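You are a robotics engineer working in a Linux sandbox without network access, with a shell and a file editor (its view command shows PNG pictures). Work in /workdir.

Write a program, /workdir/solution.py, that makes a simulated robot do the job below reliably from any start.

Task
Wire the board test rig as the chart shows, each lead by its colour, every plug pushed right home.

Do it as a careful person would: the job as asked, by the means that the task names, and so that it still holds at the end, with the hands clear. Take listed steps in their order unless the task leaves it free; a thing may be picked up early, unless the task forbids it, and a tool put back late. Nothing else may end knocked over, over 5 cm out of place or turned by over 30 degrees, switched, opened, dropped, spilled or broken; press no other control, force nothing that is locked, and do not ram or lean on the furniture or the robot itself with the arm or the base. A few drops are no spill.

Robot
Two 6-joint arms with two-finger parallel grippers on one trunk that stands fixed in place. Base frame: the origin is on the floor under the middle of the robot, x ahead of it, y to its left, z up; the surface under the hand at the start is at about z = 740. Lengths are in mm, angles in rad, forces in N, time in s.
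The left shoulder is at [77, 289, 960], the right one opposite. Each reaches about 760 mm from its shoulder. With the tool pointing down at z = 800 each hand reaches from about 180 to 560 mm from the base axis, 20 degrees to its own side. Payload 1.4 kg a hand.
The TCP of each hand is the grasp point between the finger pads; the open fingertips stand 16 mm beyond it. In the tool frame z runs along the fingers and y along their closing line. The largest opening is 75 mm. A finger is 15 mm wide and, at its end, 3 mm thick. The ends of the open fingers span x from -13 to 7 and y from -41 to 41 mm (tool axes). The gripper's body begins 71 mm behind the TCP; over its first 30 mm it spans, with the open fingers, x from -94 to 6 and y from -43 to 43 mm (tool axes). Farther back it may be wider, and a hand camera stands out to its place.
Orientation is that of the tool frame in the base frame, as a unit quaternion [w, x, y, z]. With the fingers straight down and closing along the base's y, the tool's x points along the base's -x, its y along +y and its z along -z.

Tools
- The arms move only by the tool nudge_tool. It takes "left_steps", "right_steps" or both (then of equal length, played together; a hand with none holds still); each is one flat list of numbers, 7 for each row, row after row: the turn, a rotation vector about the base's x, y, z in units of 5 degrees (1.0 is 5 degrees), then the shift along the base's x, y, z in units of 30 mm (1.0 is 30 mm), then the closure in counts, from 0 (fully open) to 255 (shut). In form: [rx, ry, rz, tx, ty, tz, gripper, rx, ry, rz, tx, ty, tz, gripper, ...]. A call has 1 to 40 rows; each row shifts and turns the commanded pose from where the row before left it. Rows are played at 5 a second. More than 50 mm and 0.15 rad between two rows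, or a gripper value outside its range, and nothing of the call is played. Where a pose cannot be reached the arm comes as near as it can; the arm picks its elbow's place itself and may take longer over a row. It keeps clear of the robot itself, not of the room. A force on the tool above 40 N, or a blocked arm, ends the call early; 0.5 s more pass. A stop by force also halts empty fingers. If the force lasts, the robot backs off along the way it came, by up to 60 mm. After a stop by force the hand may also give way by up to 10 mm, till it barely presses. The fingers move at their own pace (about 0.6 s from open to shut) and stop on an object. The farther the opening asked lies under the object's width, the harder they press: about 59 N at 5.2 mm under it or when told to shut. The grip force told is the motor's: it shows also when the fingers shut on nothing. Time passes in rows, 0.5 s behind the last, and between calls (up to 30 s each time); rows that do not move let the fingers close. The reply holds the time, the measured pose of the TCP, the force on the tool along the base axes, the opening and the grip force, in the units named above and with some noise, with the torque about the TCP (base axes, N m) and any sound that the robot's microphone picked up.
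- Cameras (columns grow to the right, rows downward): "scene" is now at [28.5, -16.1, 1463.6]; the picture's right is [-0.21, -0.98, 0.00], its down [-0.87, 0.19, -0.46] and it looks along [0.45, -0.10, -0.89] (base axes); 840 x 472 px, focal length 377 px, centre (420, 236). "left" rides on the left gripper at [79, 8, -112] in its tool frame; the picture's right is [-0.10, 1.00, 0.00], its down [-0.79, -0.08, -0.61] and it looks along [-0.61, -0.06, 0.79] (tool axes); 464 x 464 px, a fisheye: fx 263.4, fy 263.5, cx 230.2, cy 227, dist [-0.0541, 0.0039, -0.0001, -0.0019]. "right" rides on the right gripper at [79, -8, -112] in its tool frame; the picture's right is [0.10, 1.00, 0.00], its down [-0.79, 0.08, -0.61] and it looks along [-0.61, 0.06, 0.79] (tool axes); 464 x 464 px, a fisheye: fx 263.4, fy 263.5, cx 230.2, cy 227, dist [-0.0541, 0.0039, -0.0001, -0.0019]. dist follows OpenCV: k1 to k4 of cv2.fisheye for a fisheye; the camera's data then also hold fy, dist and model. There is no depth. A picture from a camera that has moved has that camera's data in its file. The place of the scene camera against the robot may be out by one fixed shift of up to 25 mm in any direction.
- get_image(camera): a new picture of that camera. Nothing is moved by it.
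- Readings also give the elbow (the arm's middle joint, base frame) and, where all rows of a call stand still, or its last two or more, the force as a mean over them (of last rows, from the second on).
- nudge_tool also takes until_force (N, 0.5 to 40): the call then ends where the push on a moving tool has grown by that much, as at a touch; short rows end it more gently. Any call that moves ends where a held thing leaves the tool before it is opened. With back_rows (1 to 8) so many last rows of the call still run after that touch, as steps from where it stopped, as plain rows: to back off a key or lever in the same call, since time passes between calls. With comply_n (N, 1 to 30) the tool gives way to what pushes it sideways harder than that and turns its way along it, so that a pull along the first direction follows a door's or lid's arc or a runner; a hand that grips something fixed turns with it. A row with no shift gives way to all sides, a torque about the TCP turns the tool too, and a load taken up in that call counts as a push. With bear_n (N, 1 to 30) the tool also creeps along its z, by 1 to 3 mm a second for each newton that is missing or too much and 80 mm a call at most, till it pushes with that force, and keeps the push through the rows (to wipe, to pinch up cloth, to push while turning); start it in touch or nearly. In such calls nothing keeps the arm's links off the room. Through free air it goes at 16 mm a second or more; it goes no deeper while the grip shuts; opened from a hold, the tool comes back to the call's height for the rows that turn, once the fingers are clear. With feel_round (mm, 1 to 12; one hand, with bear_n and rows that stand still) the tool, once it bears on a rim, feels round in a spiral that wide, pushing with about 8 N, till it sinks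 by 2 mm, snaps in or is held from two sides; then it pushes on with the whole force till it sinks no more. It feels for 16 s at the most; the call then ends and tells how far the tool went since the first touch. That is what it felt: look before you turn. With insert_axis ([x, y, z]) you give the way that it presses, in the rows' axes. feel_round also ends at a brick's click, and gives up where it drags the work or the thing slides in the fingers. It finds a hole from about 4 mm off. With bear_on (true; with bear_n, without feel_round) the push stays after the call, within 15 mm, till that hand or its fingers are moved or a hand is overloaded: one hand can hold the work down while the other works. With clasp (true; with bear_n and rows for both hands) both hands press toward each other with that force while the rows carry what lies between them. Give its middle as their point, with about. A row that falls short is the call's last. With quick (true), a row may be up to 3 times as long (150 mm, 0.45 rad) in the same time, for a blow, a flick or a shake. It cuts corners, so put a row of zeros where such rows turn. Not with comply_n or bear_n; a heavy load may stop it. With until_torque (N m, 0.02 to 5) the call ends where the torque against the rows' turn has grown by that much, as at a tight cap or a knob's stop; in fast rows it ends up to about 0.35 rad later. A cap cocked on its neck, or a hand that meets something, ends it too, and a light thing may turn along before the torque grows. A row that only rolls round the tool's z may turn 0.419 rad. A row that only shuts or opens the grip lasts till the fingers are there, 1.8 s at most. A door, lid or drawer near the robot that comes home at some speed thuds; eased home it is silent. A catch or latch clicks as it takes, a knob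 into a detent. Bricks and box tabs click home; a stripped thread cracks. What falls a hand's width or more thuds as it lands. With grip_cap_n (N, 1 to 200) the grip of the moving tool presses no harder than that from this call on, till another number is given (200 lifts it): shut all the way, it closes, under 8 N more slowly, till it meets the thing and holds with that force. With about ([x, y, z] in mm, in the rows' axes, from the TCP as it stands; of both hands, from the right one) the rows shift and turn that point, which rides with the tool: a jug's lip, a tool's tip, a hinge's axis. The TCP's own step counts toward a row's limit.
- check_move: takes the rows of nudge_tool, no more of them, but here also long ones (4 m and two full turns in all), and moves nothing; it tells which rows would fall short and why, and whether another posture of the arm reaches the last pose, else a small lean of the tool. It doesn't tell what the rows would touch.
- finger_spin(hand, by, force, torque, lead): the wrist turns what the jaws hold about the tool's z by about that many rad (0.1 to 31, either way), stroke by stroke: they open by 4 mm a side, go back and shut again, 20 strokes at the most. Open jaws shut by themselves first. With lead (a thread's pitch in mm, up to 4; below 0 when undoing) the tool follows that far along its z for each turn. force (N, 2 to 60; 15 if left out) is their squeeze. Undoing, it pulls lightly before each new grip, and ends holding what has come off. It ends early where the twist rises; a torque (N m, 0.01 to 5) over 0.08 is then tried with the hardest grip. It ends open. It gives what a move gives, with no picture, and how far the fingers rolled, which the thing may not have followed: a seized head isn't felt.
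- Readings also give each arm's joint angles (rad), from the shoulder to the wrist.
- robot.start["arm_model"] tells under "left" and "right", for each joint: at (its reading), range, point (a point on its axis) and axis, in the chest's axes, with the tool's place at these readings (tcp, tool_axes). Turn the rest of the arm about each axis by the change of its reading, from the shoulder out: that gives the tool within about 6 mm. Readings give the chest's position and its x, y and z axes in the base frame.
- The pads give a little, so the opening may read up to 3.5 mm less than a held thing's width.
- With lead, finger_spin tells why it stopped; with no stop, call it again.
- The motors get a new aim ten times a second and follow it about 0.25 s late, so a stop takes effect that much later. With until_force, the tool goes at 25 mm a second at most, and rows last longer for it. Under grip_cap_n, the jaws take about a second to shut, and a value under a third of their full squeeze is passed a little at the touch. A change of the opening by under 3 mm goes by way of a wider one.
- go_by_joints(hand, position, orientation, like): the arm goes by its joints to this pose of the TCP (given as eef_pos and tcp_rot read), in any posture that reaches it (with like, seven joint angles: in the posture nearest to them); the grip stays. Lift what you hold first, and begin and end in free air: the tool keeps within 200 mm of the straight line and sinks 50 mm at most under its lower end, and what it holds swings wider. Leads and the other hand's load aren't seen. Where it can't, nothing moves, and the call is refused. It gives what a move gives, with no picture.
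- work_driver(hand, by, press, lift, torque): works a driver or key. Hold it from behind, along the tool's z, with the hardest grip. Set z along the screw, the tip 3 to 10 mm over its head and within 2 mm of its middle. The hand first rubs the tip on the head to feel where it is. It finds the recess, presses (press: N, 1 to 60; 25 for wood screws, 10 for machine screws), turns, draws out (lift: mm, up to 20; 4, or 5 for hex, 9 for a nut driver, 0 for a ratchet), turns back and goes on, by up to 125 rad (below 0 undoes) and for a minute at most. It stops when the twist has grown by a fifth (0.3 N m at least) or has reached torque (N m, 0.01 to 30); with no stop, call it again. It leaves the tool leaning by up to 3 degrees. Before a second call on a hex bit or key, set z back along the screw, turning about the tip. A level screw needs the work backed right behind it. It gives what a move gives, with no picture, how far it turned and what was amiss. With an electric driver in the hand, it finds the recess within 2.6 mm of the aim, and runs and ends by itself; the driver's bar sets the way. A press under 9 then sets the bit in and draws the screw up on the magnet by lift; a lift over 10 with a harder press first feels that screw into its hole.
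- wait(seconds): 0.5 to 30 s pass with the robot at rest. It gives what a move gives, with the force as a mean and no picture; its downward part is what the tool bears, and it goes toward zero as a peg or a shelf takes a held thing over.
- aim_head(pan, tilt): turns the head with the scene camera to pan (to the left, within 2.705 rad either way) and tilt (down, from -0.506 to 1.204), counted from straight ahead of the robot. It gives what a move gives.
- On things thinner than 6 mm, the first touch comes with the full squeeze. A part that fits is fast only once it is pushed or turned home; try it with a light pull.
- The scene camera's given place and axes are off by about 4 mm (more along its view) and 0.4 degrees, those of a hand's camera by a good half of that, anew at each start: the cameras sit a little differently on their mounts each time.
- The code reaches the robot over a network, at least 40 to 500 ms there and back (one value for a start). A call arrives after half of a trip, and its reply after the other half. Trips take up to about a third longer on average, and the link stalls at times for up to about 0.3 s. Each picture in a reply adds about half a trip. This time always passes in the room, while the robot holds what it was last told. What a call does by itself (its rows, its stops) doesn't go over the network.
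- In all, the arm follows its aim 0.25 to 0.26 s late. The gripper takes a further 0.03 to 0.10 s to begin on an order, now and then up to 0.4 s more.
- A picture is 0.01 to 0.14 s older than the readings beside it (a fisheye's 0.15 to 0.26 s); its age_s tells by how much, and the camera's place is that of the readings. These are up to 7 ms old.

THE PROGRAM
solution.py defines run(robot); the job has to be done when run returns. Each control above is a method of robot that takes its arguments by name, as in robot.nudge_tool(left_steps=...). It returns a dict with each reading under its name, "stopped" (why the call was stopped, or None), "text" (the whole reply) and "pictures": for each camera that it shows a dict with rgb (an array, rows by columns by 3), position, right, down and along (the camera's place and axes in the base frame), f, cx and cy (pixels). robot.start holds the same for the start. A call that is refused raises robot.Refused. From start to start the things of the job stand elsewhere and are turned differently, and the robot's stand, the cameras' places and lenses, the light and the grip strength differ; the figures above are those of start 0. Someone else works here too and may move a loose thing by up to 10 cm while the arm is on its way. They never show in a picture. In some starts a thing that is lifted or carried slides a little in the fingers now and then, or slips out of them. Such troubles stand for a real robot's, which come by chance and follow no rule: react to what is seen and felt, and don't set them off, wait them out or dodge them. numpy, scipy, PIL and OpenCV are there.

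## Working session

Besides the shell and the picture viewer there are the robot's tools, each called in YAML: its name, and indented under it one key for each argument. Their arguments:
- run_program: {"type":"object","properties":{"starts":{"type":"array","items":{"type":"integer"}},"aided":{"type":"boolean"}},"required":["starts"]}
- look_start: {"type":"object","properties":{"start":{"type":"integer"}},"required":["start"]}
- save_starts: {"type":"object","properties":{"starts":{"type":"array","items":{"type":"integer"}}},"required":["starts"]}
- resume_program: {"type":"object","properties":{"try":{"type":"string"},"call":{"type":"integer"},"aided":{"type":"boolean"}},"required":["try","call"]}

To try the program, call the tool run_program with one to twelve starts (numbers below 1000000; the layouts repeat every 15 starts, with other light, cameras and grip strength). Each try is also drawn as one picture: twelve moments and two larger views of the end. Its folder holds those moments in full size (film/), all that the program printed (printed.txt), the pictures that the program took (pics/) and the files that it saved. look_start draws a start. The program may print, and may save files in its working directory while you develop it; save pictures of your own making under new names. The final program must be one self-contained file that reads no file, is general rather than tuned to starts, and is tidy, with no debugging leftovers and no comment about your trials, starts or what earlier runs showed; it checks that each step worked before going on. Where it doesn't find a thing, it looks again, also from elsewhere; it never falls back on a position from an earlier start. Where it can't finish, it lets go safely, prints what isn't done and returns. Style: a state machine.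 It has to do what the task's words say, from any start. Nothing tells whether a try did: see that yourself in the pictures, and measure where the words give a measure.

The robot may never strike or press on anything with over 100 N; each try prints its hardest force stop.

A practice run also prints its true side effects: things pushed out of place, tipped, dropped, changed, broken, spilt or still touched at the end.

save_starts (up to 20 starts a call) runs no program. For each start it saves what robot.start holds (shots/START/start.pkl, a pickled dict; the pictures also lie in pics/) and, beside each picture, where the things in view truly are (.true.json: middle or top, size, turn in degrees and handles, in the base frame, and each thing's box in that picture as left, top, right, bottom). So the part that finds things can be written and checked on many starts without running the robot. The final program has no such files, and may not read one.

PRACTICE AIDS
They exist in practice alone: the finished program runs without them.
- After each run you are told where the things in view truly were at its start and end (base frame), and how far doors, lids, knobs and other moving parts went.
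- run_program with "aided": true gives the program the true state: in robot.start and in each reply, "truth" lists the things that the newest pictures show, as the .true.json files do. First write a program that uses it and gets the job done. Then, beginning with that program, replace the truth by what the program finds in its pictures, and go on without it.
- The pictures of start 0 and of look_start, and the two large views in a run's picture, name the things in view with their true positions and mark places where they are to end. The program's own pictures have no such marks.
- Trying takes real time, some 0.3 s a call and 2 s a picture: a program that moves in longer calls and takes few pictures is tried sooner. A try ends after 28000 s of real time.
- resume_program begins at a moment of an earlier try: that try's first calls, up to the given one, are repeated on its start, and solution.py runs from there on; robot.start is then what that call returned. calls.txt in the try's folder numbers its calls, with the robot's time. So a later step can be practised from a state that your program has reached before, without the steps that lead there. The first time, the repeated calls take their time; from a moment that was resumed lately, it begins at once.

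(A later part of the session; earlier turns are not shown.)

```bash
cd /workdir; cat src/e_arm.py; cat dev/harness.py
```

```text
# ---------------------------------------------------------------- the arms

REAL_JOINTS = [0, 1, 3, 4, 5, 6]
TOOL_DOWN = np.diag([-1.0, 1.0, -1.0])
FULL_OPENING = 75.0
WALL_LIMIT = 400.0  # the bench stands in a corner: elbow and wrist stay to the right of this y
STIFFNESS = np.array([80e3, 80e3, 80e3, 10e3, 10e3, 10e3])  # of the joints, N mm/rad
PLAY = np.array([0.003, 0.007, -0.007, 0.005, 0.005, 0.006])  # how far friction lets each joint trail its aim
DYING_SHAKE = (3, -2.7, 2.4, -2.1, 1.8, -1.5, 1.2, -0.9, 0.6, 0)  # leaves each joint in the middle of its play
Sighting = namedtuple("Sighting", "joints jacobian travel error covariance")


def heading(yaw, pitch=0.0, roll=0.0):
    """Axes whose x points along the yaw, raised by the pitch and rolled about itself."""
    return Rotation.from_euler("ZYX", [yaw, -pitch, roll]).as_matrix()


def yaw_of(pose):
    return np.arctan2(pose.R[1, 0], pose.R[0, 0])


def fingertips(gap):
    """The last 25 mm of both fingers, in the tool's frame."""
    finger = np.array([(-4.4, 0, 16), (6.5, 0, 16), (-4.4, 2.6, 16), (6.5, 2.6, 16),
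                       (-25.7, 0, -9), (6.5, 0, -9), (-25.7, 2.6, -9), (6.5, 6.6, -9)]) + gap / 2 * Y
    return [finger, finger * [1, -1, 1]]


def gripper_parts(gap):
    """Convex parts, in the tool's frame, that hide what the gripper hides from its camera."""
    finger = np.array([(6.5, 0, -8), (6.5, 7, -8), (-26, 0, -8), (-70, 0, -55),
                       (10, 22, -55), (10, 22, -64), (10, 0, -64), (-40, 22, -70)]) + gap / 2 * Y
    body = [(10, y, z) for y in (-37, 0, 37) for z in (-61, -90)]
    wrist = [(10, y, z) for y in (-20, 20) for z in (-80, -135)]
    return [*fingertips(gap), finger, finger * [1, -1, 1], np.array(body), np.array(wrist)]


def gripper_skin(gap):
    """Points on the fingers, the gripper's body and its camera that may touch something."""
    back = np.linspace(0, 70, 24)
    fingers = [np.stack([x, gap / 2 + share * (2.6 + 0.3 * back), 16 - back], 1)
               for x in (-4.4 - 0.94 * back, 6.5 + 0 * back) for share in (0, 1)]
    body = [(x, y, z) for x in range(-94, 7, 10) for y in (10, 25, 43) for z in (-53, -75, -100)]
    camera = [(x, 30, z) for x in (40, 70, 100) for z in (-98, -135)]
    half = np.vstack([*fingers, body, camera])
    return np.vstack([half, half * [1, -1, 1]])


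class Chain:
    """An arm's kinematics in the base frame; twists are turn first, then shift."""

    def __init__(self, model, chest):
        self.rest = np.array(model["at"])[REAL_JOINTS]
        self.limits = np.array(model["range"])[REAL_JOINTS]
        self.axes = unit(np.array(model["axis"])[REAL_JOINTS]) @ chest.R.T
        self.points = chest(np.array(model["point"])[REAL_JOINTS])
        self.tool = chest @ Pose(Rotation.from_matrix(np.array(model["tool_axes"]).T).as_matrix(), model["tcp"])

    def hinges(self, joints):
        """The tool's pose, and each joint's axis and a point on it."""
        frame, axes, points = ORIGIN, [], []
        for axis, point, R in zip(self.axes, self.points, turn(self.axes * (joints - self.rest)[:, None])):
            axes.append(frame.R @ axis)
            points.append(frame(point))
            frame = frame @ Pose(R, point - R @ point)
        return frame @ self.tool, np.array(axes), np.array(points)

    def forward(self, joints):
        """The tool's pose and its Jacobian."""
        pose, axes, points = self.hinges(joints)
        return pose, np.vstack([axes.T, np.cross(axes, pose.p - points).T])

    def inverse(self, pose, joints):
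        """The joints that come nearest to the pose, and by how many mm they miss it."""
        scale = np.array([150, 150, 150, 1, 1, 1])
        for _ in range(30):
            at, jacobian = self.forward(joints)
            miss, jacobian = at.step_to(pose) * scale, jacobian * scale[:, None]
            if np.abs(miss).max() < 0.002:
                break
            step = np.linalg.solve(jacobian.T @ jacobian + 50 * np.eye(6), jacobian.T @ miss)
            joints = np.clip(joints + step * min(1, 0.4 / np.abs(step).max()), *self.limits.T)
        return joints, np.linalg.norm(miss)

    def posture(self, pose):
        """The joints, elbow up, that put the tool at this pose with room to spare; None if there are none."""
        x, y, _ = pose.p - self.points[0]
        joints, miss = self.inverse(pose, np.array([-np.arctan2(y, x), 0.6, 1.8, 0.3, 1.57, 0]))
        room = np.minimum(joints - self.limits[:, 0], self.limits[:, 1] - joints)
        return joints if miss < 1 and room.min() > 0.1 and joints[2] > 0.5 else None


class Arm:
    """One arm: moves it, and learns from its camera how its true pose differs from its readings."""

    def __init__(self, robot, hand):
        self.robot, self.hand = robot, hand
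        start = robot.start
        self.chain = Chain(start["arm_model"][hand], Pose(np.array(start["chest axes"]).T, start["chest position"]))
        self.rig = None  # the rig's pose in the base frame
        self.sightings = []
        self.travel = 0.0
        self.read = None
        self.snapped = False
        self.note(start)
        self.command = self.aim = self.read  # the aim is the command without shake and push
        self.mount = self.read.inv() @ View(start["pictures"][hand]).told
        self.calibrated = False
        self.set_gap(self.gap)

    def note(self, reply):
        w, x, y, z = reply[self.hand + "_tcp_rot"]
        read = Pose(Rotation.from_quat([x, y, z, w]).as_matrix(), reply[self.hand + "_eef_pos"])
        self.travel += np.linalg.norm(read.p - (self.read or read).p)
        self.read = read
        self.joints = self.chain.inverse(read, np.array(reply[self.hand + "_joint angles"])[REAL_JOINTS])[0]
        self.gap = reply[self.hand + "_finger_gap"]
        self.listen(reply)

    def listen(self, reply):
        self.snapped |= "snap" in str(reply.get("heard"))

    @staticmethod
    def kinship(a, b):
        """Covariance between the pose errors at two sightings: joint offsets, a shift, sag, and backlash."""
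        offsets = np.radians([0.4, 1, 1, 2.5, 2.5, 2.5]) ** 2
        near = np.exp(-0.5 * np.sum((a.joints - b.joints) ** 2) / 0.5 ** 2)
        recent = np.exp(-abs(a.travel - b.travel) / 25)
        turn_part = 0.008 ** 2 + near * 0.008 ** 2 + recent * 0.004 ** 2
        shift_part = 10 ** 2 + near * 2 ** 2 + recent * 1.2 ** 2
        return (a.jacobian * offsets) @ b.jacobian.T + np.diag([turn_part] * 3 + [shift_part] * 3)

    def error_at(self, joints, ahead=0.0):
        """The expected step from the read to the true tool pose at these joints, and its spread."""
        here = Sighting(joints, self.chain.forward(joints)[1], self.travel + ahead, None, None)
        own = self.kinship(here, here)
        if not self.sightings:
            return np.zeros(6), np.sqrt(np.diag(own))
        cross = np.hstack([self.kinship(here, s) for s in self.sightings])
        gain = cross @ self.inverse_kinship
        return gain @ np.concatenate([s.error for s in self.sightings]), np.sqrt(np.diag(own - gain @ cross.T))

    def learn(self, true, covariance):
        sighting = Sighting(self.joints, self.chain.forward(self.joints)[1], self.travel,
                            self.read.step_to(self.rig @ true), covariance)
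        kept = [s for s in self.sightings if np.abs(s.joints - self.joints).max() > 0.05]
        self.sightings = kept[-24:] + [sighting]
        table = np.block([[self.kinship(a, b) + (a is b) * a.covariance for b in self.sightings]
                          for a in self.sightings])
        self.inverse_kinship = np.linalg.inv(table)

    @property
    def pose(self):
        """The tool's true pose in the rig's frame, as well as it is known."""
        return self.rig.inv() @ self.read.moved(self.error_at(self.joints)[0])

    def reading_for(self, pose):
        """What the arm would read with its tool truly at this pose of the rig's frame."""
        wanted = self.rig @ pose
        joints = self.chain.inverse(wanted, self.joints)[0]
        ahead = np.linalg.norm(self.pose.p - pose.p)
        joints = self.chain.inverse(wanted.moved(-self.error_at(joints, ahead)[0]), joints)[0]
        return wanted.moved(-self.error_at(joints, ahead)[0])

    def reaches(self, pose):
        joints = self.chain.posture(self.rig @ pose)
        return joints is not None and self.rig.inv()(self.chain.hinges(joints)[2][2:])[:, 1].max() < WALL_LIMIT

    def may_go(self, *poses):
        """Ask the robot whether the tool can go through these poses without the arm meeting the robot itself."""
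        goals = [self.command, *(self.reading_for(pose) for pose in poses)]
        steps = [value for before, goal in zip(goals, goals[1:]) for value in self.row(before.step_to(goal))]
        reply = self.robot.check_move(**{self.hand + "_steps": steps})
        self.listen(reply)
        if "every row is in reach" not in reply["text"]: dbg("NOGO", self.hand, poses[-1].p, reply["text"][:150])
        return "every row is in reach" in reply["text"]

    def picture(self):
        reply = self.robot.get_image(camera=self.hand)
        self.listen(reply)
        view = View(reply["pictures"][self.hand])
        rows, columns = np.indices(view.hidden.shape)
        view.hidden = view.rim = np.hypot(columns - view.centre[0], rows - view.centre[1]) > 248
        return view

    def calibrate(self):
        """Find the camera's place on the gripper from the open fingertips against the mat."""
        view = self.picture()
        view.pose = self.mount
        fit = fit_outline(view, view.smooth @ np.float32([0.3, -1, 0.3]), fingertips(self.gap), ORIGIN,
                          variances(0.002, 0.002, 0.002, 3, 3, 3), lambda points: points[:, 2] > 0,
                          reaches=(13, 9, 5, 3, 2, 2))
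        dbg("calibrate", self.hand, fit.pose.p, fit.share, view=view, draw=(fingertips(self.gap), fit.pose))
        if fit.share > 0.72:
            self.mount, self.calibrated, self.sightings = fit.pose.inv() @ self.mount, True, []
        return self.calibrated

    def look(self, hiding=()):
        """A picture from the hand, placed in the rig's frame; view.registered tells if the panels fixed it."""
        view = self.picture()
        view.gripper = view.cover(gripper_parts(self.gap), 3 if self.calibrated else 10, self.mount)
        view.pose = guess = self.pose @ self.mount
        view.hidden = view.rim | view.gripper | view.cover(hiding, 4)
        spread = 1.5 * self.error_at(self.joints)[1] + np.r_[[0.004] * 3, [1.0] * 3]
        covariance = register(view, guess, spread)
        view.registered = covariance is not None
        if view.registered:
            tool = view.pose @ self.mount.inv()
            lever = np.eye(6)
            lever[3:, :3] = np.cross(np.eye(3), tool.p - view.pose.p).T
            lever = np.kron(np.eye(2), self.rig.R) @ lever
            self.learn(tool, lever @ covariance @ lever.T + np.diag([0.0003] * 3 + [0.03] * 3) ** 2)
        view.hidden = view.rim | view.gripper
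        view.pose = self.pose @ self.mount
        return view

    def row(self, step):
        return [float(value) for value in (*np.degrees(step[:3]) / 5, *step[3:] / 30, self.closure)]

    def play(self, goals, stride=45.0):
        """Command these poses in turn, in rows of at most that stride.  Gives the reason if it was stopped."""
        rows, before = [], self.command
        for goal in goals:
            step = before.step_to(goal)
            count = int(max(np.linalg.norm(step[3:]) / stride, np.linalg.norm(step[:3]) / 0.13)) + 1
            rows += [self.row(step / count)] * count
            before = goal
        for first in range(0, len(rows), 40):
            reply = self.robot.nudge_tool(**{self.hand + "_steps": sum(rows[first:first + 40], [])})
            self.note(reply)
            trouble = reply["stopped"] or next((key for key in reply if "out of reach" in key), None)
            if trouble:
                dbg("STOPPED", self.hand, trouble[:110])
                self.command = self.aim = self.read
                return trouble
        self.command = before
        return None

    def move(self, aims, stride=30.0):
        """Move through aims given as readings."""
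        self.aim = aims[-1]
        return self.play(aims, stride)

    def go(self, *poses, stride=30.0):
        """Move the tool through true poses of the rig's frame."""
        return self.move([self.reading_for(pose) for pose in poses], stride)

    def creep(self, pose, gain=1.0):
        """A short, exact move to a true pose: change the aim by what the tool is off, and shake out the friction."""
        start, step = self.aim, gain * (self.rig @ self.pose).step_to(self.rig @ pose)
        self.aim = start.moved(step)
        return self.play([self.loaded(start.moved(min((k + 1) / 5, 1) * step), shake=shake)
                          for k, shake in enumerate(DYING_SHAKE)], stride=12.0)

    def loaded(self, aim, force=0.0, at=np.zeros(3), shake=0.0):
        """The command under which the soft joints stay at the aim while that point of the tool presses into the
        panels with that force."""
        joints = self.chain.inverse(aim, self.joints)[0]
        pose, jacobian = self.chain.forward(joints)
        push = force * self.rig.R[:, 0]
        torques = jacobian.T @ np.r_[np.cross(pose.R @ at, push), push]
        return self.chain.forward(joints + torques / STIFFNESS + shake * PLAY)[0]

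    def press(self, at, steps, shake=1.8):
        """Advance the aim and press; each step gives the advance so far and the force."""
        start, way = self.aim, self.rig.R[:, 0]
        self.aim = start.shifted(steps[-1][0] * way)
        shakes = shake * (-1) ** np.arange(len(steps)) * (np.arange(len(steps)) < len(steps) - 1)
        return self.play([self.loaded(start.shifted(advance * way), force, at, shake)
                          for (advance, force), shake in zip(steps, shakes)])

    def set_gap(self, gap):
        self.closure = float(np.clip(255 * (1 - gap / FULL_OPENING), 0, 255))

    def grip(self, gap):
        self.set_gap(gap)
        self.play([self.command])


# ================================================================ development harness
import time, pickle as _pk, os as _os, sys as _sys, traceback as _tb
np.set_printoptions(precision=2, suppress=True, linewidth=220)
LIMIT=750
class Rec:
    """Counts and records the calls."""
    def __init__(s, robot, n=0):
        s._r=robot; s.start=robot.start; s.Refused=robot.Refused; s.n=n; s.t=0; s.calls=[]; s.truth=None
    def __getattr__(s,name):
        if name.startswith('_'): raise AttributeError(name)
        def call(**kw):
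            if sum(c[1]!='check_move' for c in s.calls)>LIMIT or s.n>3*LIMIT: raise KeyboardInterrupt('too many calls')
            r=getattr(s._r,name)(**kw); s.n+=1; s.t=r.get('time_s',s.t); s.truth=r.get('truth',s.truth)
            s.calls.append((s.n,name,kw,{k:v for k,v in r.items() if k not in('pictures','text')}))
            ex=[l for l in r.get('text','').split('\n') if l and not l.startswith(('left','right','chest','head','time','stop','pic','truth','hardest'))]
            if ex and name not in('get_image','check_move'): dbg('TEXT',str(ex)[:200])
            return r
        return call
_VIEWS={}; _REC=None; _LOG=None; _SUM=[]
_vinit=View.__init__
def _vi(self,p):
    _vinit(self,p); self.n=_REC.n if _REC else 0
View.__init__=_vi
def _keep(v,**more):
    d=_VIEWS.setdefault(v.n,dict(n=v.n,rgb=v.rgb.astype('u1'),told=(v.told.R,v.told.p),lens=(v.focal,v.centre,v.fisheye),R=v.pose.R,p=v.pose.p,draw=[],tag='',truth=_REC.truth,reg=True))
    d.update(more); return d
_look=Arm.look
def _logged_look(self,*a,**k):
    g=self.pose; v=_look(self,*a,**k); t=self.pose
    _keep(v,hand=self.hand,tool=(t.R,t.p),gap=self.gap,reg=v.registered,share=v.share,like=v.likeness,read=(self.read.R,self.read.p),cmd=(self.command.R,self.command.p),aim=(self.aim.R,self.aim.p),joints=self.joints,hiding=a[0] if a else [])
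    if not v.registered: dbg('UNREGISTERED',v.share,v.likeness)
    elif np.abs(g.p-t.p).max()>4: dbg('jump',t.p-g.p)
    return v
Arm.look=_logged_look
def ypr(R):
    e=Rotation.from_matrix(R@TOOL_DOWN).as_euler('ZYX',degrees=True); return e*[1,-1,1]
def _enc(o):
    if isinstance(o,Rec): return ('__rec',)
    if isinstance(o,Arm): return ('__arm',o.hand)
    if isinstance(o,View): return None
    if isinstance(o,(Pose,Chain)): return ('__obj',type(o).__name__,_enc(o.__dict__))
    if isinstance(o,tuple) and hasattr(o,'_fields'): return ('__nt',type(o).__name__,[_enc(x) for x in o])
    if isinstance(o,Counter): return o.copy()
    if isinstance(o,set): return set(o)
    if isinstance(o,np.ndarray): return o.copy()
    if isinstance(o,dict): return {k:_enc(v) for k,v in o.items()}
    if isinstance(o,list): return [_enc(v) for v in o]
    return o
def _dec(o,arms):
    if isinstance(o,tuple) and o and isinstance(o[0],str):
        if o[0]=='__rec': return _REC
        if o[0]=='__arm': return arms[o[1]]
        if o[0]=='__obj': c=globals()[o[1]]; x=c.__new__(c); x.__dict__=_dec(o[2],arms); return x
        if o[0]=='__nt': return globals()[o[1]](*[_dec(x,arms) for x in o[2]])
    if isinstance(o,Counter): return o
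    if isinstance(o,dict): return {k:_dec(v,arms) for k,v in o.items()}
    if isinstance(o,list): return [_dec(v,arms) for v in o]
    return o
_CKS={}
def dbg(*a,view=None,draw=None,job=None):
    if _LOG is None: return
    s=' '.join(f'{x:.2f}' if isinstance(x,(float,np.floating)) else str(x) for x in a).replace('np.float64','').replace('array','')
    _LOG.write(f'{_REC.n:4d} {_REC.t:5.0f} {s}\n'); _LOG.flush()
    if view is not None:
        d=_keep(view); d['tag']+=str(a[0])[:6]+' '
        for parts,pose in ([draw] if isinstance(draw,tuple) else draw or []):
            d['draw'].append(view.project(pose(outline(view,parts,pose)[0])))
    if job is not None:
        _CKS.setdefault(_REC.n,(a[1],_enc(job.__dict__),{m.hand:_enc(m.__dict__) for m in job.arms}))
def _save():
    _pk.dump(dict(views=list(_VIEWS.values()),calls=_REC.calls,start={k:v for k,v in _REC.start.items() if k!='pictures'}),open('log.pkl','wb'))
    _pk.dump(_CKS,open('cks.pkl','wb'))
_run=run
def run(robot):
    global _REC,_LOG
    _LOG=open('dbg.txt','w'); t0=time.process_time()
    try:
        if 'CK' in globals():
            n,(state,jd,ad)=_pk.loads(CK); _REC=Rec(robot,n)
            arms={h:Arm.__new__(Arm) for h in HANDS}
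            for h in HANDS: arms[h].__dict__=_dec(ad[h],arms)
            job=Job.__new__(Job); job.__dict__=_dec(jd,arms)
            Job.find_rig=lambda self: getattr(self,state)
            if 'experiment' in globals(): experiment(job)
            else: job.run()
        else:
            _REC=Rec(robot); _run(_REC)
    except (Exception,KeyboardInterrupt):
        dbg('CRASH',_tb.format_exc()); print(_tb.format_exc()[-400:])
    finally: dbg('cpu',time.process_time()-t0); _save()
```

```bash
cd /workdir; sed -n 1,380p src/f_job.py
```

```text
# ---------------------------------------------------------------- grasps

WIRING = {  # as the chart shows, in the usual order of work
    "red": ("supply 4 V", "meter IN"),
    "yellow": ("tester AUDIO", "speaker IN"),
    "blue": ("programmer PHONE", "tester DATA"),
    "black": ("tester POWER", "meter OUT"),
}
SIDE_ROOM = 8.0  # between each open finger and the plug
HOVER = 7.0  # between the pin and the panel while it is aimed
PARKS = {"left": [(200, 400, 1000), (220, 350, 1000), (240, 300, 1000)], "right": [(200, -400, 1000)]}

# The pitch leans the gripper back, so that the fingers clear the panels; the pads grip that far behind the front of
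# the plug's body.  The twist and the roll are those of the hand against the lying plug.
Grasp = namedtuple("Grasp", "pitch pads twist roll", defaults=(0.0, 0.0))
Plan = namedtuple("Plan", "plug port arm grasp direct")
PLUGGING_GRASPS = [Grasp(np.radians(pitch), pads) for pitch, pads in ((39, 17), (44, 17), (34, 21), (30, 24), (27, 26))]
MOVING_GRASPS = [Grasp(np.radians(pitch), 17) for pitch in (39, 22, 5)]
USUAL_GRASP = PLUGGING_GRASPS[0]
ATTITUDES = [heading(np.radians(skew), 0, np.radians(roll)) for roll, skew in
             ((0, 0), (15, 0), (-15, 0), (27, 0), (-27, 0), (36, 0), (-36, 0), (0, 4), (0, -4), (36, 4), (-36, -4))]


def variants(grasps, most_roll):
    """The grasps with twists and rolls, the plainest first."""
    turned = [grasp._replace(twist=np.radians(twist), roll=np.radians(roll)) for grasp in grasps
              for twist in (0, -12, 12, -24, 24, -36, 36) for roll in range(-most_roll, most_roll + 1, 12)]
    return sorted(turned, key=lambda grasp: abs(grasp.pitch - USUAL_GRASP.pitch) + abs(grasp.twist) + 2 * abs(grasp.roll))


def grasp_pose(plug, grasp):
    """The tool's pose for this grasp, with the fingertips just above the plug's underside, and the opening."""
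    shape = SHAPES[plug.kind]
    gap = shape.width / abs(np.cos(grasp.twist)) + 2 * SIDE_ROOM + 14 * abs(np.tan(grasp.twist))
    axes = heading(yaw_of(plug.pose), np.arcsin(plug.pose.R[2, 0])) @ heading(grasp.twist, 0, grasp.roll)
    pads = plug.pose(-grasp.pads * X)
    tool = Pose(axes @ heading(0, grasp.pitch) @ TOOL_DOWN, pads + axes @ [-8, 0, 12])
    lowest = tool(np.vstack(fingertips(gap)))[:, 2].min()
    return tool.shifted((pads[2] - shape.height / 2 + 0.8 - lowest) * Z), gap


def hold_of(kind, grasp=USUAL_GRASP):
    """Where a plug lies in the tool's frame once the fingers have lined it up."""
    return grasp_pose(Plug(None, kind, ORIGIN), Grasp(grasp.pitch, grasp.pads))[0].inv()


def clear_of(tool, gap, taken, margin=3.0):
    """Whether the gripper can come down to this pose without touching bench, boxes or the plugs in these ports."""
    skin = gripper_skin(gap)
    x, y, z = tool(skin).T
    if z[skin[:, 2] < -60].min() < margin:
        return False
    for box in BOXES.values():
        if ((x > -margin) & (x < box.depth + margin) & (abs(y - box.y) < box.width / 2 + margin)
                & (z < box.height + margin)).any():
            return False
    for port in (PORTS[name] for name in taken):
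        if ((x > -45) & (abs(y - port.y) < SHAPES[port.kind].width / 2 + 2) & (z < PORT_Z + 8)).any():
            return False
    return True


def pin_at(port, depth, attitude):
    """A plug's pose with the tip of its pin on the port's axis, that deep in."""
    return Pose(attitude, port_pose(port, depth).p - SHAPES[PORTS[port].kind].pin * attitude[:, 0])


def seat_for(arm, port, hold, spare, drawn=None):
    """The plug's pose in the port, as little rolled and skewed as may be, at which the arm can push it home from
    being drawn back that far.  A spare of 1 leaves room all round, one of 0 none.  None if there is no such pose."""
    shape = SHAPES[PORTS[port].kind]
    drawn = shape.pin + HOVER if drawn is None else drawn
    for attitude in ATTITUDES:
        seat, upright = pin_at(port, shape.pin, attitude), attitude[2, 2] > 0.999
        tool = seat @ hold.inv()
        if ((upright or shape.round) and (upright and not spare or clear_of(tool, shape.width, (), 3 * spare))
                and arm.reaches(tool)
                and arm.may_go(tool.shifted([20, 0, 80]), tool, tool.shifted(-(drawn + 2 + 10 * spare) * X))):
            return seat
    return None


def upward(tool):
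    """The way up along which the fingers come off what lies between them."""
    return unit(Z - tool.R[2, 1] * tool.R[:, 1])


def comes_down_to(arm, tool):
    return arm.reaches(tool) and arm.reaches(tool.shifted(40 * Z))


def plan_grasp(plug, port, arms, taken, shift):
    """The plainest grasp from which a hand can put the plug into its port, else one to move it with.
    The shift takes the pads back along the plug."""
    refusals = Counter()

    @cache
    def plugs_in(arm, pitch, pads, spare):
        return seat_for(arm, port, hold_of(plug.kind, Grasp(pitch, pads)), spare) is not None

    forward = variants(MOVING_GRASPS, 24)
    backward = [grasp._replace(twist=grasp.twist + np.pi) for grasp in forward]
    plugging = variants(PLUGGING_GRASPS, 12)
    for grasps, spare in ((plugging, 1), (plugging, 0), (forward + backward, None)):
        for grasp in grasps:
            grasp = grasp._replace(pads=min(grasp.pads + shift, 26))
            tool, gap = grasp_pose(plug, grasp)
            faces_panels = np.cos(yaw_of(plug.pose) + grasp.twist) > 0.35
            for arm in arms if faces_panels and clear_of(tool, gap, taken) else ():
                if (refusals[arm, spare] < 10 and comes_down_to(arm, tool)
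                        and (spare is None or plugs_in(arm, grasp.pitch, grasp.pads, spare))):
                    if arm.may_go(tool.shifted([-6, 0, 85]), tool, tool.shifted(-8 * X)):
                        return Plan(plug, port, arm, grasp, spare is not None)
                    refusals[arm, spare] += 1
    return None


def hanging_part(ports):
    """Points on the bench over which a lead hangs in the air when it is in these two ports."""
    first, second = (PORTS[port].y for port in ports)
    angles = np.linspace(0, np.pi, 400)
    x = -np.sqrt((180 ** 2 - (0.55 * (first - second)) ** 2) * np.abs(np.sin(angles)))
    return np.stack([x, (first + second + (first - second) * np.cos(angles)) / 2, 0 * x], 1)[x > -135]


def way_in(plug, paths):
    """For a plug under one of these cables, the sideways offset at which shut fingers get past it; else None."""
    for path in paths:
        along, aside, _ = plug.pose.inv()(path).T
        over = (along > -30) & (along < 6) & (np.abs(aside) < SHAPES[plug.kind].width / 2 + SIDE_ROOM + 6)
        if over.any():
            cable = aside[over].mean()
            outward = np.sign(cable - aside.mean())
            return (cable + 14 * (outward if cable * outward < 8 else -outward)) * plug.pose.R[:, 1]
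    return None


def plug_parts(kind, pose):
    shape = SHAPES[kind]
    return [pose(part) for part in (shape.body, shape.relief, shape.stub)]


def in_row(first, last, count):
    """Steps for Arm.press that lead evenly from one advance and force to another."""
    return list(np.linspace(first, last, count + 1)[1:])


def best_aim(misses):
    """Where, sideways and up, the hole most likely is for a pin that has met the panel at these places."""
    places = np.mgrid[-4:4.1:0.5, -5:5.1:0.5].reshape(2, -1).T
    chance = np.exp(-0.5 * np.sum((places / [1.0, 1.5]) ** 2, 1))
    for miss in misses:
        chance *= 1 - 0.9 * np.exp(-(np.linalg.norm(places - miss, axis=1) / 1.5) ** 4)
    return places[chance.argmax()]


# ---------------------------------------------------------------- the job

TOUCH_FORCE, PUSH_FORCES = 7.5, (13.0, 17.0, 22.0)
CARRY_Z = 56.0  # takes a plug over those that are in
HOME = 3.0  # a plug that has snapped in is seen to stand off the panel by less than this
AMPLE_ROOM = 12.0  # between a plug and another lead's cable
ROUNDS_A_LEAD, MISSES_A_GRASP, REGRIPS_A_PORT, TROUBLES = 14, 8, 4, 8
PAD_SHIFTS = (0, 0, 5, -4)  # tried in turn where a grasp fails


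class Job:
    """The state machine.  Each state is a method that checks its own result and returns the next state."""

    def __init__(self, robot):
        self.robot = robot
        self.arms = [Arm(robot, hand) for hand in HANDS]
        self.rig = None
        self.taken = {}  # port: colour of the plug in it
        self.latched = set()  # the taken ports whose plug was heard to snap in
        self.home = set()  # the latched ports whose plug is seen to be right home
        self.inspected = set()
        self.rounds, self.regrips, self.failed_grasps = Counter(), Counter(), Counter()
        self.colour = self.plan = None
        self.hold = None  # the held plug's pose in the tool's frame
        self.attitude, self.hover, self.misses, self.drift = None, None, [], np.zeros(2)

    def run(self):
        state, troubles = self.find_rig, 0
        while state:
            dbg("state", state.__name__, job=self)
            try:
                state = state()
            except Exception as trouble:
                dbg("CRASH", _tb.format_exc())
                troubles += 1
                print(f"Trouble in {state.__name__}: {trouble}")
                state = self.recover if troubles <= TROUBLES else self.finish if troubles == TROUBLES + 1 else None
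        missing = [f"{colour} lead in {port}" for colour, ports in WIRING.items()
                   for port in ports if port not in self.home]
        print("Not done: " + ", ".join(missing) if missing else "All leads are plugged in and home.")

    # -- helpers

    @property
    def arm(self):
        return self.plan.arm

    @property
    def shape(self):
        return SHAPES[self.plan.plug.kind]

    @property
    def held(self):
        """The held plug's pose in the rig's frame."""
        return self.arm.pose @ self.hold

    @property
    def tip(self):
        """The tip of the held plug's pin, from the middle of its port."""
        return self.held(self.shape.pin * X) - port_pose(self.plan.port).p

    def open_ports(self, colour):
        return [port for port in WIRING[colour] if port not in self.taken]

    def plugged_parts(self, but=None):
        return [part for port in self.taken if port != but for part in plug_parts(PORTS[port].kind, port_pose(port))]

    def nearer_first(self, point):
        return self.arms if self.rig(point)[1] > 0 else self.arms[::-1]

    def look(self, arm=None):
        parts = self.plugged_parts()
        if self.hold:
            parts += plug_parts(self.plan.plug.kind, self.held)
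        return (arm or self.arm).look(parts)

    def rise(self, arm):
        if self.rig and arm.pose.p[2] < 100:
            arm.go(arm.pose.shifted((120 - arm.pose.p[2]) * Z), stride=20)

    def park(self, but=None):
        for arm in self.arms:
            parks = [Pose(TOOL_DOWN, place) for place in PARKS[arm.hand]]
            park = next((park for park in parks if self.rig and arm.reaches(self.rig.inv() @ park)), parks[-1])
            if arm is not but and np.linalg.norm(arm.read.p - park.p) > 30:
                self.rise(arm)
                arm.set_gap(FULL_OPENING)
                if arm.move([park], stride=40):
                    arm.move([Pose(TOOL_DOWN, (arm.read.p + park.p) / 2 + [60, 0, 30]), park], stride=40)

    def head_view(self):
        view = View(self.robot.get_image(camera="scene")["pictures"]["scene"])
        return view, locate_rig(view)

    def visit(self, arm, poses):
        """Bring the open hand to the first of these poses that it can reach, with the other one out of the way."""
        for pose in filter(arm.reaches, poses):
            self.park(but=arm)
            self.rise(arm)
            arm.set_gap(FULL_OPENING)
            if arm.may_go(pose):
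                return not arm.go(pose, stride=40)
        return False

    def view_from_above(self, arm, place, yaw=0.0):
        """Bring the hand to where its camera overlooks this place on the bench."""
        return self.visit(arm, [Pose(heading(turned, np.radians(pitch)) @ TOOL_DOWN, [*place[:2], 120] - back * heading(turned)[:, 0])
                                for turned in (np.clip(yaw, -0.6, 0.6), 0, -0.6, 0.6)
                                for back, pitch in ((45, 22), (20, 30), (70, 30), (110, 36), (10, 10), (-15, 15))])

    def lying_plugs(self, view, colour, near=None):
        view.hidden = view.hidden | view.cover(self.plugged_parts(), 2)
        ports = self.open_ports(colour)
        kinds = sorted({PORTS[port].kind for port in ports})
        plugs = find_plugs(view, colour, kinds, near, 180)[:len(ports)]
        dbg("plugs", colour, *[f"[{p.kind} {p.pose.p[:2].round()} {np.degrees(yaw_of(p.pose)):.0f} {p.score:.2f}]" for p in plugs], view=view, draw=[((SHAPES[p.kind].body,), p.pose) for p in plugs])
        return plugs

    def leads_to_do(self):
        """The leads with an open port that are still worth a try; one that is begun comes alone."""
        colours = [colour for colour in WIRING if self.open_ports(colour) and self.rounds[colour] < ROUNDS_A_LEAD]
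        return [colour for colour in colours if len(self.open_ports(colour)) == 1 and self.rounds[colour] < 6][:1] or colours

    def hanging_cables(self):
        return [hanging_part(ports) for colour, ports in WIRING.items() if not self.open_ports(colour)]

    def choose(self, plugs):
        """Match the plugs with the open ports, left with left, and plan for the first that can be grasped."""
        ports = sorted(self.open_ports(self.colour), key=lambda port: -PORTS[port].y)
        if len(plugs) == 2:
            way = plugs[0].pose.R[:, 1] + plugs[1].pose.R[:, 1]
            plugs = sorted(plugs, key=lambda plug: -middle(plug) @ way)
        kinds, wanted = [plug.kind for plug in plugs], [PORTS[port].kind for port in ports]
        if kinds == wanted[::-1] != wanted or len(plugs) == 1 and kinds[0] != wanted[0]:
            ports = ports[::-1]

        def rank(pair):
            """An end waits if it has failed twice or would be carried over the other one."""
            port = pair[1]
            outward = np.sign(2 * PORTS[port].y - sum(PORTS[name].y for name in ports))
            room = min((outward * (PORTS[port].y - middle(plug)[1]) for plug in plugs if plug is not pair[0]), default=0)
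            return self.failed_grasps[port] // 2, -min(room, 40), WIRING[self.colour].index(port)

        plans = []
        for plug, port in sorted(zip(plugs, ports), key=rank):
            arms = self.nearer_first((middle(plug) + 2 * port_pose(port).p) / 3)
            shift = PAD_SHIFTS[self.failed_grasps[port] % len(PAD_SHIFTS)]
            plans.append(plan_grasp(plug._replace(kind=PORTS[port].kind), port, arms, self.taken, shift))
            if plans[-1] and plans[-1].direct:
                return plans[-1]
        return next(filter(None, plans), None)

    def grips(self, kind):
        return -3.2 < self.arm.gap - SHAPES[kind].width < 0.3

    def fit_hold(self, view, spreads):
        """Fit the plug in the fingers anew, and search wider if it seems to have slid.  Gives the share that fits."""
        arm, kind, pose = self.arm, self.plan.plug.kind, view.pose
        view.pose, view.hidden = arm.mount, view.rim
        if self.colour == "black":
            view.hidden = view.rim | view.cover(fingertips(arm.gap), 1)
        fit = fit_plug(view, self.colour, kind, self.hold, variances(*spreads))
        wide = variances(0.01, 0.15, 0.02, 3, 0.4, 3)
        starts = [self.hold @ Pose(turn(pitch * Y), up * Z) for pitch in (0, -0.2, 0.2) for up in (0, -3, 3)]
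        slid = max((fit_plug(view, self.colour, kind, self.hold, wide, start) for start in starts), key=lambda f: f.share)
        dbg("hold", ORIGIN.step_to(self.hold.inv() @ fit.pose) * [57, 57, 57, 1, 1, 1], fit.share, "wide", (ORIGIN.step_to(self.hold.inv() @ slid.pose) * [57, 57, 57, 1, 1, 1])[[1, 3, 5]], slid.share, view=view, draw=((self.shape.body, self.shape.relief), slid.pose if slid.share > max(0.5, fit.share + 0.15) else fit.pose))
        if slid.share > max(0.5, fit.share + 0.15) and (self.colour != "black" or len(self.misses) == 2):
            fit = slid
        if fit.share > 0.4:
            self.hold = fit.pose
        view.pose = pose
        return fit.share

    def let_go(self):
        """Open the fingers a little and lift them off the plug."""
        arm = self.arm
        self.hold = None
        arm.grip(self.shape.width + 2 * SIDE_ROOM)
        clear = arm.pose.shifted(20 * upward(arm.pose) - 2 * X)
        arm.go(clear, clear.shifted([-5, 0, 30]), stride=10)

    def give_up_grasp(self):
        self.failed_grasps[self.plan.port] += 1
        self.let_go()
        return self.next_lead

    def judge_seat(self, arm, port):
        """Look at a port from just above it, and note whether its plug is home.  Gives how far that stands out."""
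        view = self.look(arm)
        view.hidden = view.hidden | view.cover(self.plugged_parts(but=port), 1)
        out = standing_out(view, port, self.taken[port]) if view.registered else None
        self.home.discard(port)
        if port in self.latched and out is not None and out < HOME:
            self.home.add(port)
        return out

    # -- states

    def find_rig(self):
        self.park()
        pan, tilt = self.robot.start["head pan, tilt"]
        for aside, up in ((0, 0), (0.4, 0.1), (-0.4, 0.1), (0.9, 0.1), (-0.9, 0.1), (0, 0.3)):
            if aside or up:
                self.robot.aim_head(pan=pan + aside, tilt=tilt - up)
            self.rig = self.head_view()[1]
            if self.rig:
                for arm in self.arms:
                    arm.rig = self.rig
                return self.next_lead
        return self.finish

    def next_lead(self):
        if not self.leads_to_do():
            return self.inspect
        self.inspected.clear()
        return self.survey

    def survey(self):
        """Find the leads from the head, with the arms out of the way, and pick the one that is least in a tangle."""
        self.park()
        view, found = self.head_view()
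        plugs = {colour: self.lying_plugs(view, colour) if found else [] for colour in self.leads_to_do()}
```

```bash
cd /workdir; sed -n 381,720p src/f_job.py; cat dev/sum.py
```

```text
        def room(colour):
            """From its plugs to the other leads, and from their plugs to where it will hang."""
            path = hanging_part(WIRING[colour])
            others = [plug for other in plugs if other != colour for plug in plugs[other]]
            rooms = ([room_beside(view, plug) for plug in plugs[colour]]
                     + [np.linalg.norm(path - middle(plug), axis=1).min() for plug in others])
            dbg("room", colour, np.array(rooms).round())
            return min(rooms + [AMPLE_ROOM]) - 2 * list(WIRING).index(colour) - 3 * self.rounds[colour]

        self.colour = max(plugs, key=room)
        self.rounds[self.colour] += 1
        self.plan = self.choose(plugs[self.colour])
        return self.calibrate if self.plan else self.scan

    def scan(self):
        """Look for the lead with the hands, all round its port."""
        y = PORTS[self.open_ports(self.colour)[0]].y
        for place in np.array([(-60, y, 0), (-170, y, 0), (-90, y - 160, 0), (-90, y + 160, 0)], float):
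            arm = next((arm for arm in self.nearer_first(place) if self.view_from_above(arm, place)), None)
            self.plan = self.choose(self.lying_plugs(self.look(arm), self.colour)) if arm else None
            if self.plan:
                return self.calibrate
        return self.next_lead

    def calibrate(self):
        """Before a hand's first grasp, find its camera's place on it."""
        arm, y = self.arm, middle(self.plan.plug)[1]
        for x, aside in ((-130, 0), (-150, -40), (-120, 40), (-160, -90), (-160, 90)):
            poses = [Pose(heading(yaw) @ TOOL_DOWN, [x, y + aside, 85]) for yaw in (0, -0.6, 0.6)]
            if not arm.calibrated and self.visit(arm, poses):
                arm.calibrate()
        return self.sight

    def sight(self):
        """Find the plug again from the hand; it may have been moved meanwhile."""
        for _ in range(3):
            arm, before = self.arm, self.plan.plug
            if not self.view_from_above(arm, middle(before), yaw_of(before.pose)):
                self.park(but=arm)
                arm.go(grasp_pose(before, self.plan.grasp)[0].shifted(60 * Z), stride=30)
            view = self.look()
            plan = self.choose(self.lying_plugs(view, self.colour, middle(before))) if view.registered else None
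            if plan is None:
                return self.scan_again()
            self.plan = plan
            if plan.arm is not arm and not plan.arm.calibrated:
                return self.calibrate
            if plan.arm is arm and np.linalg.norm(middle(plan.plug) - middle(before)) < 70:
                self.plan = plan._replace(plug=track_plug(view, plan.plug) or plan.plug)
                return self.approach
        return self.next_lead

    def scan_again(self):
        self.rounds[self.colour] += 1
        return self.scan if self.rounds[self.colour] % 4 == 0 and self.rounds[self.colour] < ROUNDS_A_LEAD else self.next_lead

    def approach(self):
        """Come down over the plug.  Where a cable hangs over it, pass that with shut fingers and push it aside."""
        arm = self.arm
        dbg("plan", arm.hand, self.plan.port, np.degrees([self.plan.grasp.pitch, *self.plan.grasp[2:]]), self.plan.grasp.pads, self.plan.direct)
        tool, gap = grasp_pose(self.plan.plug, self.plan.grasp)
        aside = way_in(self.plan.plug, self.hanging_cables())
        if aside is None:
            arm.set_gap(gap)
            arm.go(tool.shifted([-6, 0, 85]), tool.shifted(24 * Z), stride=20)
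            return self.straddle
        dbg("part", aside)
        low = tool.shifted((self.shape.height + 1.5) * Z)
        arm.set_gap(1.0)
        arm.go(low.shifted(aside + [-6, 0, 70]), low.shifted(aside + 26 * Z), stride=20)
        for height in (10, 0):
            self.look()
            arm.creep(low.shifted(aside + height * Z))
        self.look()
        arm.set_gap(gap)
        arm.creep(low)
        return self.straddle

    def straddle(self):
        """Lower the open fingers to either side of the plug, following it in the pictures."""
        arm, plug, grasp = self.arm, self.plan.plug, self.plan.grasp
        gap = grasp_pose(plug, grasp)[1]
        narrow = self.failed_grasps[self.plan.port] > 0
        for _ in range(4):
            plug = track_plug(self.look(), plug)
            if plug is None:
                return self.give_up_grasp()
            tool = grasp_pose(plug, grasp)[0]
            arm.creep(tool.shifted(16 * Z))
            self.look()
            if narrow:  # slide down the plug's sides, to keep off a lead that runs beside it
                arm.creep(tool.shifted((self.shape.height - 4.5) * Z))
                arm.grip(gap - 2 * SIDE_ROOM + 2.5)
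                self.look()
            for _ in range(2):
                arm.creep(tool)
                plug = track_plug(self.look(), plug)
                if plug is None:
                    return self.give_up_grasp()
                tool = grasp_pose(plug, grasp)[0]
                along, aside, up = (arm.pose.p - tool.p) @ heading(yaw_of(plug.pose))
                dbg("down", along, aside, up, narrow)
                if abs(along) < 3 and abs(aside) < 4 and up < 1.8 or up > 5:
                    break
            self.plan = self.plan._replace(plug=plug)
            if abs(along) < 3 and abs(aside) < 4 and up < (3.0 if narrow else 2.2):
                break
            narrow = up >= 2.2 and not narrow
            arm.set_gap(gap)
            arm.go(arm.pose.shifted(20 * Z), stride=10)
        else:
            return self.give_up_grasp()
        return self.grip

    def grip(self):
        """Shut the fingers; the opening tells which plug they hold."""
        arm, plug = self.arm, self.plan.plug
        lying = arm.pose.inv() @ plug.pose
        arm.grip(0)
        dbg("gap", arm.gap)
        ports = [port for port in (self.plan.port, *self.open_ports(self.colour)) if self.grips(PORTS[port].kind)]
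        if not ports:
            return self.give_up_grasp()
        self.plan = self.plan._replace(port=ports[0], plug=plug._replace(kind=PORTS[ports[0]].kind))
        along, across, pads = unit(lying.R[:, 0] * [1, 0, 1]), Y * np.sign(lying.R[1, 1]), self.plan.grasp.pads
        self.hold = Pose(np.stack([along, across, np.cross(along, across)], 1), lying(-pads * X) * [1, 0, 1] + pads * along)
        self.misses, self.drift = [], np.zeros(2)
        self.fit_hold(self.look(), (0.01, 0.02, 0.03, 1.5, 0.5, 0.5))
        way, aside = self.held.R[:, 0] * [1, 1, 0], way_in(plug, self.hanging_cables())
        drawn = arm.pose.shifted(14 * Z - 22 * way + (0 if aside is None else aside))  # out from under any cable
        arm.go(drawn if way[0] > 0 and arm.reaches(drawn) and arm.may_go(drawn) else arm.pose.shifted(14 * Z), stride=8)
        if not self.grips(self.plan.plug.kind):
            return self.give_up_grasp()
        self.fit_hold(self.look(), (0.01, 0.02, 0.01, 0.5, 0.3, 0.5))
        return self.carry if self.plan.direct else self.lay_down

    def carry(self):
        """Take the plug, over those that are in already, to just before its port."""
        arm, port, start = self.arm, self.plan.port, self.held
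        seat = seat_for(arm, port, self.hold, 1) or seat_for(arm, port, self.hold, 0)
        self.attitude = seat and seat.R
        dbg("attitude", None if self.attitude is None else ypr(self.attitude @ TOOL_DOWN))
        for stand_off in (HOVER + 15, HOVER + 3) if seat else ():
            before = pin_at(port, -min(stand_off, 2 * HOVER), self.attitude)
            above = pin_at(port, -stand_off, self.attitude).shifted((CARRY_Z - PORT_Z) * Z)
            back, rolled = min(start.p[0], above.p[0]), heading(yaw_of(start)) @ self.attitude
            for R, x in ((start.R, back), (rolled, back), (rolled, (back + above.p[0]) / 2), (rolled, above.p[0])):
                route = [pose @ self.hold.inv() for pose in (Pose(R, [x, start.p[1], CARRY_Z]), above, before)]
                if arm.may_go(*route):
                    arm.go(*route, stride=14)
                    return self.aim
        return self.lay_down

    def aim(self):
        """Line the pin up with the hole."""
        arm, port = self.arm, self.plan.port
        if not self.grips(self.plan.plug.kind):
            return self.give_up_grasp()
        self.fit_hold(self.look(), (0.01, 0.02, 0.01, 0.5, 0.3, 0.5))
        entered = pin_at(port, 4, self.attitude) @ self.hold.inv()
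        if len(self.misses) >= MISSES_A_GRASP or not (clear_of(entered, arm.gap, (), 0) and arm.reaches(entered)):
            return self.lay_down
        wanted = np.r_[-HOVER, best_aim(self.misses) - self.drift]
        goal = pin_at(port, 0, self.attitude).shifted(wanted) @ self.hold.inv()
        for gain in (1, 0.8, 0.7, 0.7, 0.7):
            trouble = arm.creep(goal, gain)
            seen = self.look().registered
            off = self.tip - wanted
            if not self.grips(self.plan.plug.kind):
                return self.give_up_grasp()
            if trouble or seen and np.abs(off[1:]).max() < 0.8 and abs(off[0]) < 2.5:
                break
        dbg("off", off, gain)
        if not seen or np.linalg.norm(off) > 6:
            self.misses += [np.full(2, 20.0)] * 3
            return self.carry
        self.hover = arm.aim = arm.aim.shifted(self.rig.R @ (off * [0, -0.6, -0.6]))
        return self.touch

    def touch(self):
        """Go forward and press lightly; the pin enters the hole or meets the panel beside it."""
        arm, way = self.arm, 1.5 - self.tip[0]
        arm.snapped = False
        steps = in_row((0, 0), (way, 0), 10) + in_row((way, 0), (way + 1.5, 3.5), 7)
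        arm.press(self.hold(self.shape.pin * X), steps + in_row(steps[-1], (way + 1.5, TOUCH_FORCE), 6))
        self.look()
        tip = self.tip
        dbg("tip", tip, "aim", best_aim(self.misses))
        if not self.grips(self.plan.plug.kind):
            return self.give_up_grasp()
        if arm.snapped or tip[0] > 2 or tip[0] > 0.5 and np.linalg.norm(tip[1:]) < 1.3:
            return self.push
        return self.back_off

    def back_off(self):
        """After a miss, draw back, and allow for how the arm strayed on its way in."""
        tip = self.tip
        self.drift += 0.6 * np.clip(tip[1:] - best_aim(self.misses), -3, 3)
        self.misses.append(tip[1:])
        self.arm.move([self.arm.aim, self.hover], stride=12)
        return self.aim

    def push(self):
        """Push harder and harder until the plug snaps in."""
        arm, tip, before = self.arm, self.hold(self.shape.pin * X), TOUCH_FORCE
        for force in PUSH_FORCES:
            if arm.snapped:
                break
            way = 0.7 * max(-self.held.p[0], 0)
            arm.aim = Pose(arm.aim.R, arm.read(tip) - arm.aim.R @ tip)
            arm.press(tip, in_row((0, before), (way, force), 7) + [(way, force)] * 2)
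            before = force
            if arm.snapped:
                break
            self.fit_hold(self.look(), (0.01, 0.02, 0.01, 1.0, 0.3, 0.5))
            dbg("pushed", force, self.tip, arm.snapped)
            entered = self.tip[0] > 2.3 and np.linalg.norm(self.tip[1:]) < 1.4 + 0.1 * self.tip[0]
            if not (arm.snapped or entered or self.plan.port in self.taken):
                return self.back_off
        return self.release

    def release(self):
        """Let go of the plug in its port and see how it sits."""
        arm, port = self.arm, self.plan.port
        out = -self.held.p[0]
        arm.move([arm.read], stride=20)
        self.taken[port] = self.colour
        self.let_go()
        if arm.snapped:
            self.latched.add(port)
        seen = self.judge_seat(arm, port)
        return self.after_seat(arm, port, out if seen is None else seen)

    def after_seat(self, arm, port, out):
        """Plan to grip the plug once more, unless it is home."""
        if port in self.home or self.regrips[port] >= REGRIPS_A_PORT:
            return self.next_lead
        self.regrips[port] += 1
        self.colour, kind = self.taken[port], PORTS[port].kind
        out = np.clip(out, 0, SHAPES[kind].pin)
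        for spare in (1, 0):
            for grasp in PLUGGING_GRASPS:
                grasp = grasp._replace(pads=min(grasp.pads + 3, 26))
                seat = seat_for(arm, port, hold_of(kind, grasp), spare, out + 2)
                if seat:
                    self.plan = Plan(Plug(self.colour, kind, seat.shifted(-out * X)), port, arm, grasp, True)
                    return self.regrip
        return self.next_lead

    def regrip(self):
        """Grip a plug that stands in its port, to push it right home or, if that was of no use, to put it in anew."""
        arm, plug, port = self.arm, self.plan.plug, self.plan.port
        tool = plug.pose @ hold_of(plug.kind, self.plan.grasp).inv()
        arm.set_gap(self.shape.width + 2 * SIDE_ROOM)
        arm.go(tool.shifted(24 * upward(tool) - 4 * X), stride=12)
        for up, back in ((16, 3), (0, 1), (0, 0)):
            self.look()
            arm.creep(tool.shifted(up * upward(tool) - back * X))
        self.look()
        self.hold = arm.pose.inv() @ plug.pose
        arm.snapped = False
        arm.grip(0)
        dbg("regrip gap", arm.gap)
        if arm.gap < 3:
            del self.taken[port]
            self.latched.discard(port)
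            return self.give_up_grasp()
        if not self.grips(plug.kind):
            return self.release
        self.fit_hold(self.look(), (0.01, 0.05, 0.02, 2.0, 0.5, 1.0))
        if port in self.latched or arm.snapped or self.regrips[port] != 2:
            return self.push
        del self.taken[port]
        self.misses, self.drift = [], np.zeros(2)
        arm.go(arm.pose.shifted(-(self.shape.pin + 20) * X), stride=6)
        return self.carry

    def lay_down(self):
        """Put the plug on the bench, turned towards its port, where a hand can take it for plugging."""
        arm, plug, port, start = self.arm, self.plan.plug, self.plan.port, self.held
        hold = hold_of(plug.kind)
        pluggers = [other for other in self.arms if other.reaches(port_pose(port) @ hold.inv())] or self.arms
        y, turned = PORTS[port].y, yaw_of(start)
        spots = [(x, y + aside, yaw) for x in (-50, -80, -120, -170) for aside in (0, -30, 30, -70, 70, -130, 130)
                 for yaw in np.radians(np.arange(-120, 121, 30)) if abs(wrap(yaw - turned)) < 2.2
                 and all(abs(y + aside - PORTS[other].y) > 25 for other in self.taken)]
        spots.sort(key=lambda spot: np.hypot(spot[0] + 80, spot[1] - y) + 100 * abs(spot[2]))
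        raised = Pose(start.R, [min(start.p[0], -self.shape.pin - HOVER), start.p[1], CARRY_Z])
        goal, tries = Pose(start.R, [*raised.p[:2], self.shape.height / 2]), 0
        for lying in (self.shape.lying(*spot) for spot in spots):
            tool = lying @ self.hold.inv()
            if (tries < 25 and clear_of(tool, 2 * SIDE_ROOM + self.shape.width, self.taken) and comes_down_to(arm, tool)
                    and any(comes_down_to(other, lying @ hold.inv()) for other in pluggers)):
                if arm.may_go(raised @ self.hold.inv(), tool.shifted(50 * Z), tool, tool.shifted(-12 * X)):
                    goal = lying
                    break
                tries += 1
        dbg("lay", goal.p, np.degrees(yaw_of(goal)))
        arm.go(*(pose @ self.hold.inv() for pose in (raised, goal.shifted(50 * Z), goal.shifted(16 * Z))), stride=14)
        self.look()
        arm.creep(goal.shifted(Z) @ self.hold.inv())
        self.let_go()
        return self.next_lead

    def inspect(self):
        """At the end, look at each plug once more."""
        for port in sorted(set(self.taken) - self.inspected, key=lambda port: -PORTS[port].y):
            self.inspected.add(port)
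            kind, seat = PORTS[port].kind, port_pose(port)
            poses = [(seat @ hold_of(kind, grasp).inv()).shifted([-12, 0, 55]) for grasp in PLUGGING_GRASPS]
            for arm in self.nearer_first(seat.p):
                if self.visit(arm, poses):
                    out = self.judge_seat(arm, port)
                    if port not in self.home:
                        return self.after_seat(arm, port, 2.0 if out is None else out)
                    break
        return self.finish

    def recover(self):
        """After a refused call or a failed reckoning, free the hand and go on."""
        return self.find_rig if self.rig is None else self.lay_down if self.hold else self.next_lead

    def finish(self):
        if self.hold:
            self.let_go()
        self.park()
        return None


def run(robot):
    Job(robot).run()
import sys,glob,re
# one compact line a run: the path through the states with the remarkable events
for d in sorted(sum((glob.glob(f'/workdir/runs/{a}*') for a in sys.argv[1:]),[]),key=lambda d:(d.split('/')[-1][:3],int(d.split('start')[-1]))):
    try: L=open(d+'/dbg.txt').read().split('\n')
    except FileNotFoundError: continue
    out=[]; downs=0; lean=[]; other=set()
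    for l in L:
        w=l.split()
        if len(w)<3 or not w[0].isdigit(): continue
        n,t,k=w[:3]
        if k=='plan':
            g=re.search(r'\[(.*)\]',l).group(1).split(); g=[round(float(x)) for x in g]
            out.append(f"| {n} {w[3][0].upper()}:{w[5] if w[5]!='4' else '4V'}{'' if g==[39,0,0] else g}{'' if w[-1]=='True' else ' INDIRECT'}".replace(', ',',')); downs=0
        elif k=='down':
            downs+=1
            if downs>1: out.append('d')
        elif k=='gap' and not any(-3.2<float(w[3])-x<.3 for x in (11,12,14,18)): out.append('GAP'+w[3])
        elif k=='state' and w[3] in('back_off',): out.append('m')
        elif k=='state' and w[3] in('lay_down','regrip','scan'): out.append(w[3].upper()+'@'+n)
        elif k=='TEXT':
            if 'snap' in l: out.append('*')
            elif 'thud' in l: out.append('thud@'+n)
            if 'leant' in l: lean.append((n,re.search(r'the (.*?) leant.*?(\d+) N',l).groups()))
            elif 'snap' not in l and 'thud' not in l and 'hardest' not in l: other.add(l[l.find('['):][:60])
        elif k=='attitude':
            a=[round(float(x)) for x in re.findall(r'-?[\d.]+',l[l.find('att'):])]
            if a!=[0,0,0]: out.append('att'+str(a).replace(' ',''))
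        elif k=='part': out.append('PART')
        elif k=='NOGO': out.append('x')
        elif k=='pushed': out.append('p')
        elif k=='UNREGISTERED': out.append('U')
        elif k=='STOPPED' and 'blocked' not in l: out.append(('FORCE@' if 'force' in l else 'OOR@' if 'out of reach' in l else 'STOP'+l[l.find('):')+2:][:20]+'@')+n)
        elif k=='CRASH': out.append('CRASH@'+n)
        elif k=='hold':
            m=re.search(r'\] ([\d.]+) wide \[(.*)\] ([\d.]+)',l)
            if m and float(m[3])>max(.5,float(m[1])+.15): out.append('slid@'+n) if max(abs(float(x))/l for x,l in zip(m[2].split(),(5,2,1.5)))>1 else None
        elif k=='ring' and float(w[-1])<.14: out.append('EMPTY@'+n)
        elif k=='calibrate' and float(w[-1])<.72: out.append('cal?')
        elif k=='cpu': out.append(f'|| {n} calls {t}s')
    s=re.sub(r'(x )+x',lambda m:f'x{m[0].count("x")}',' '.join(out)); s=s if len(s)<520 else s[:400]+' ... '+s[-110:]
    print(d.split('/')[-1].replace('_start',':'),s,f'LEAN x{len(lean)} first {lean[0]}' if lean else '',*list(other)[:2])
```

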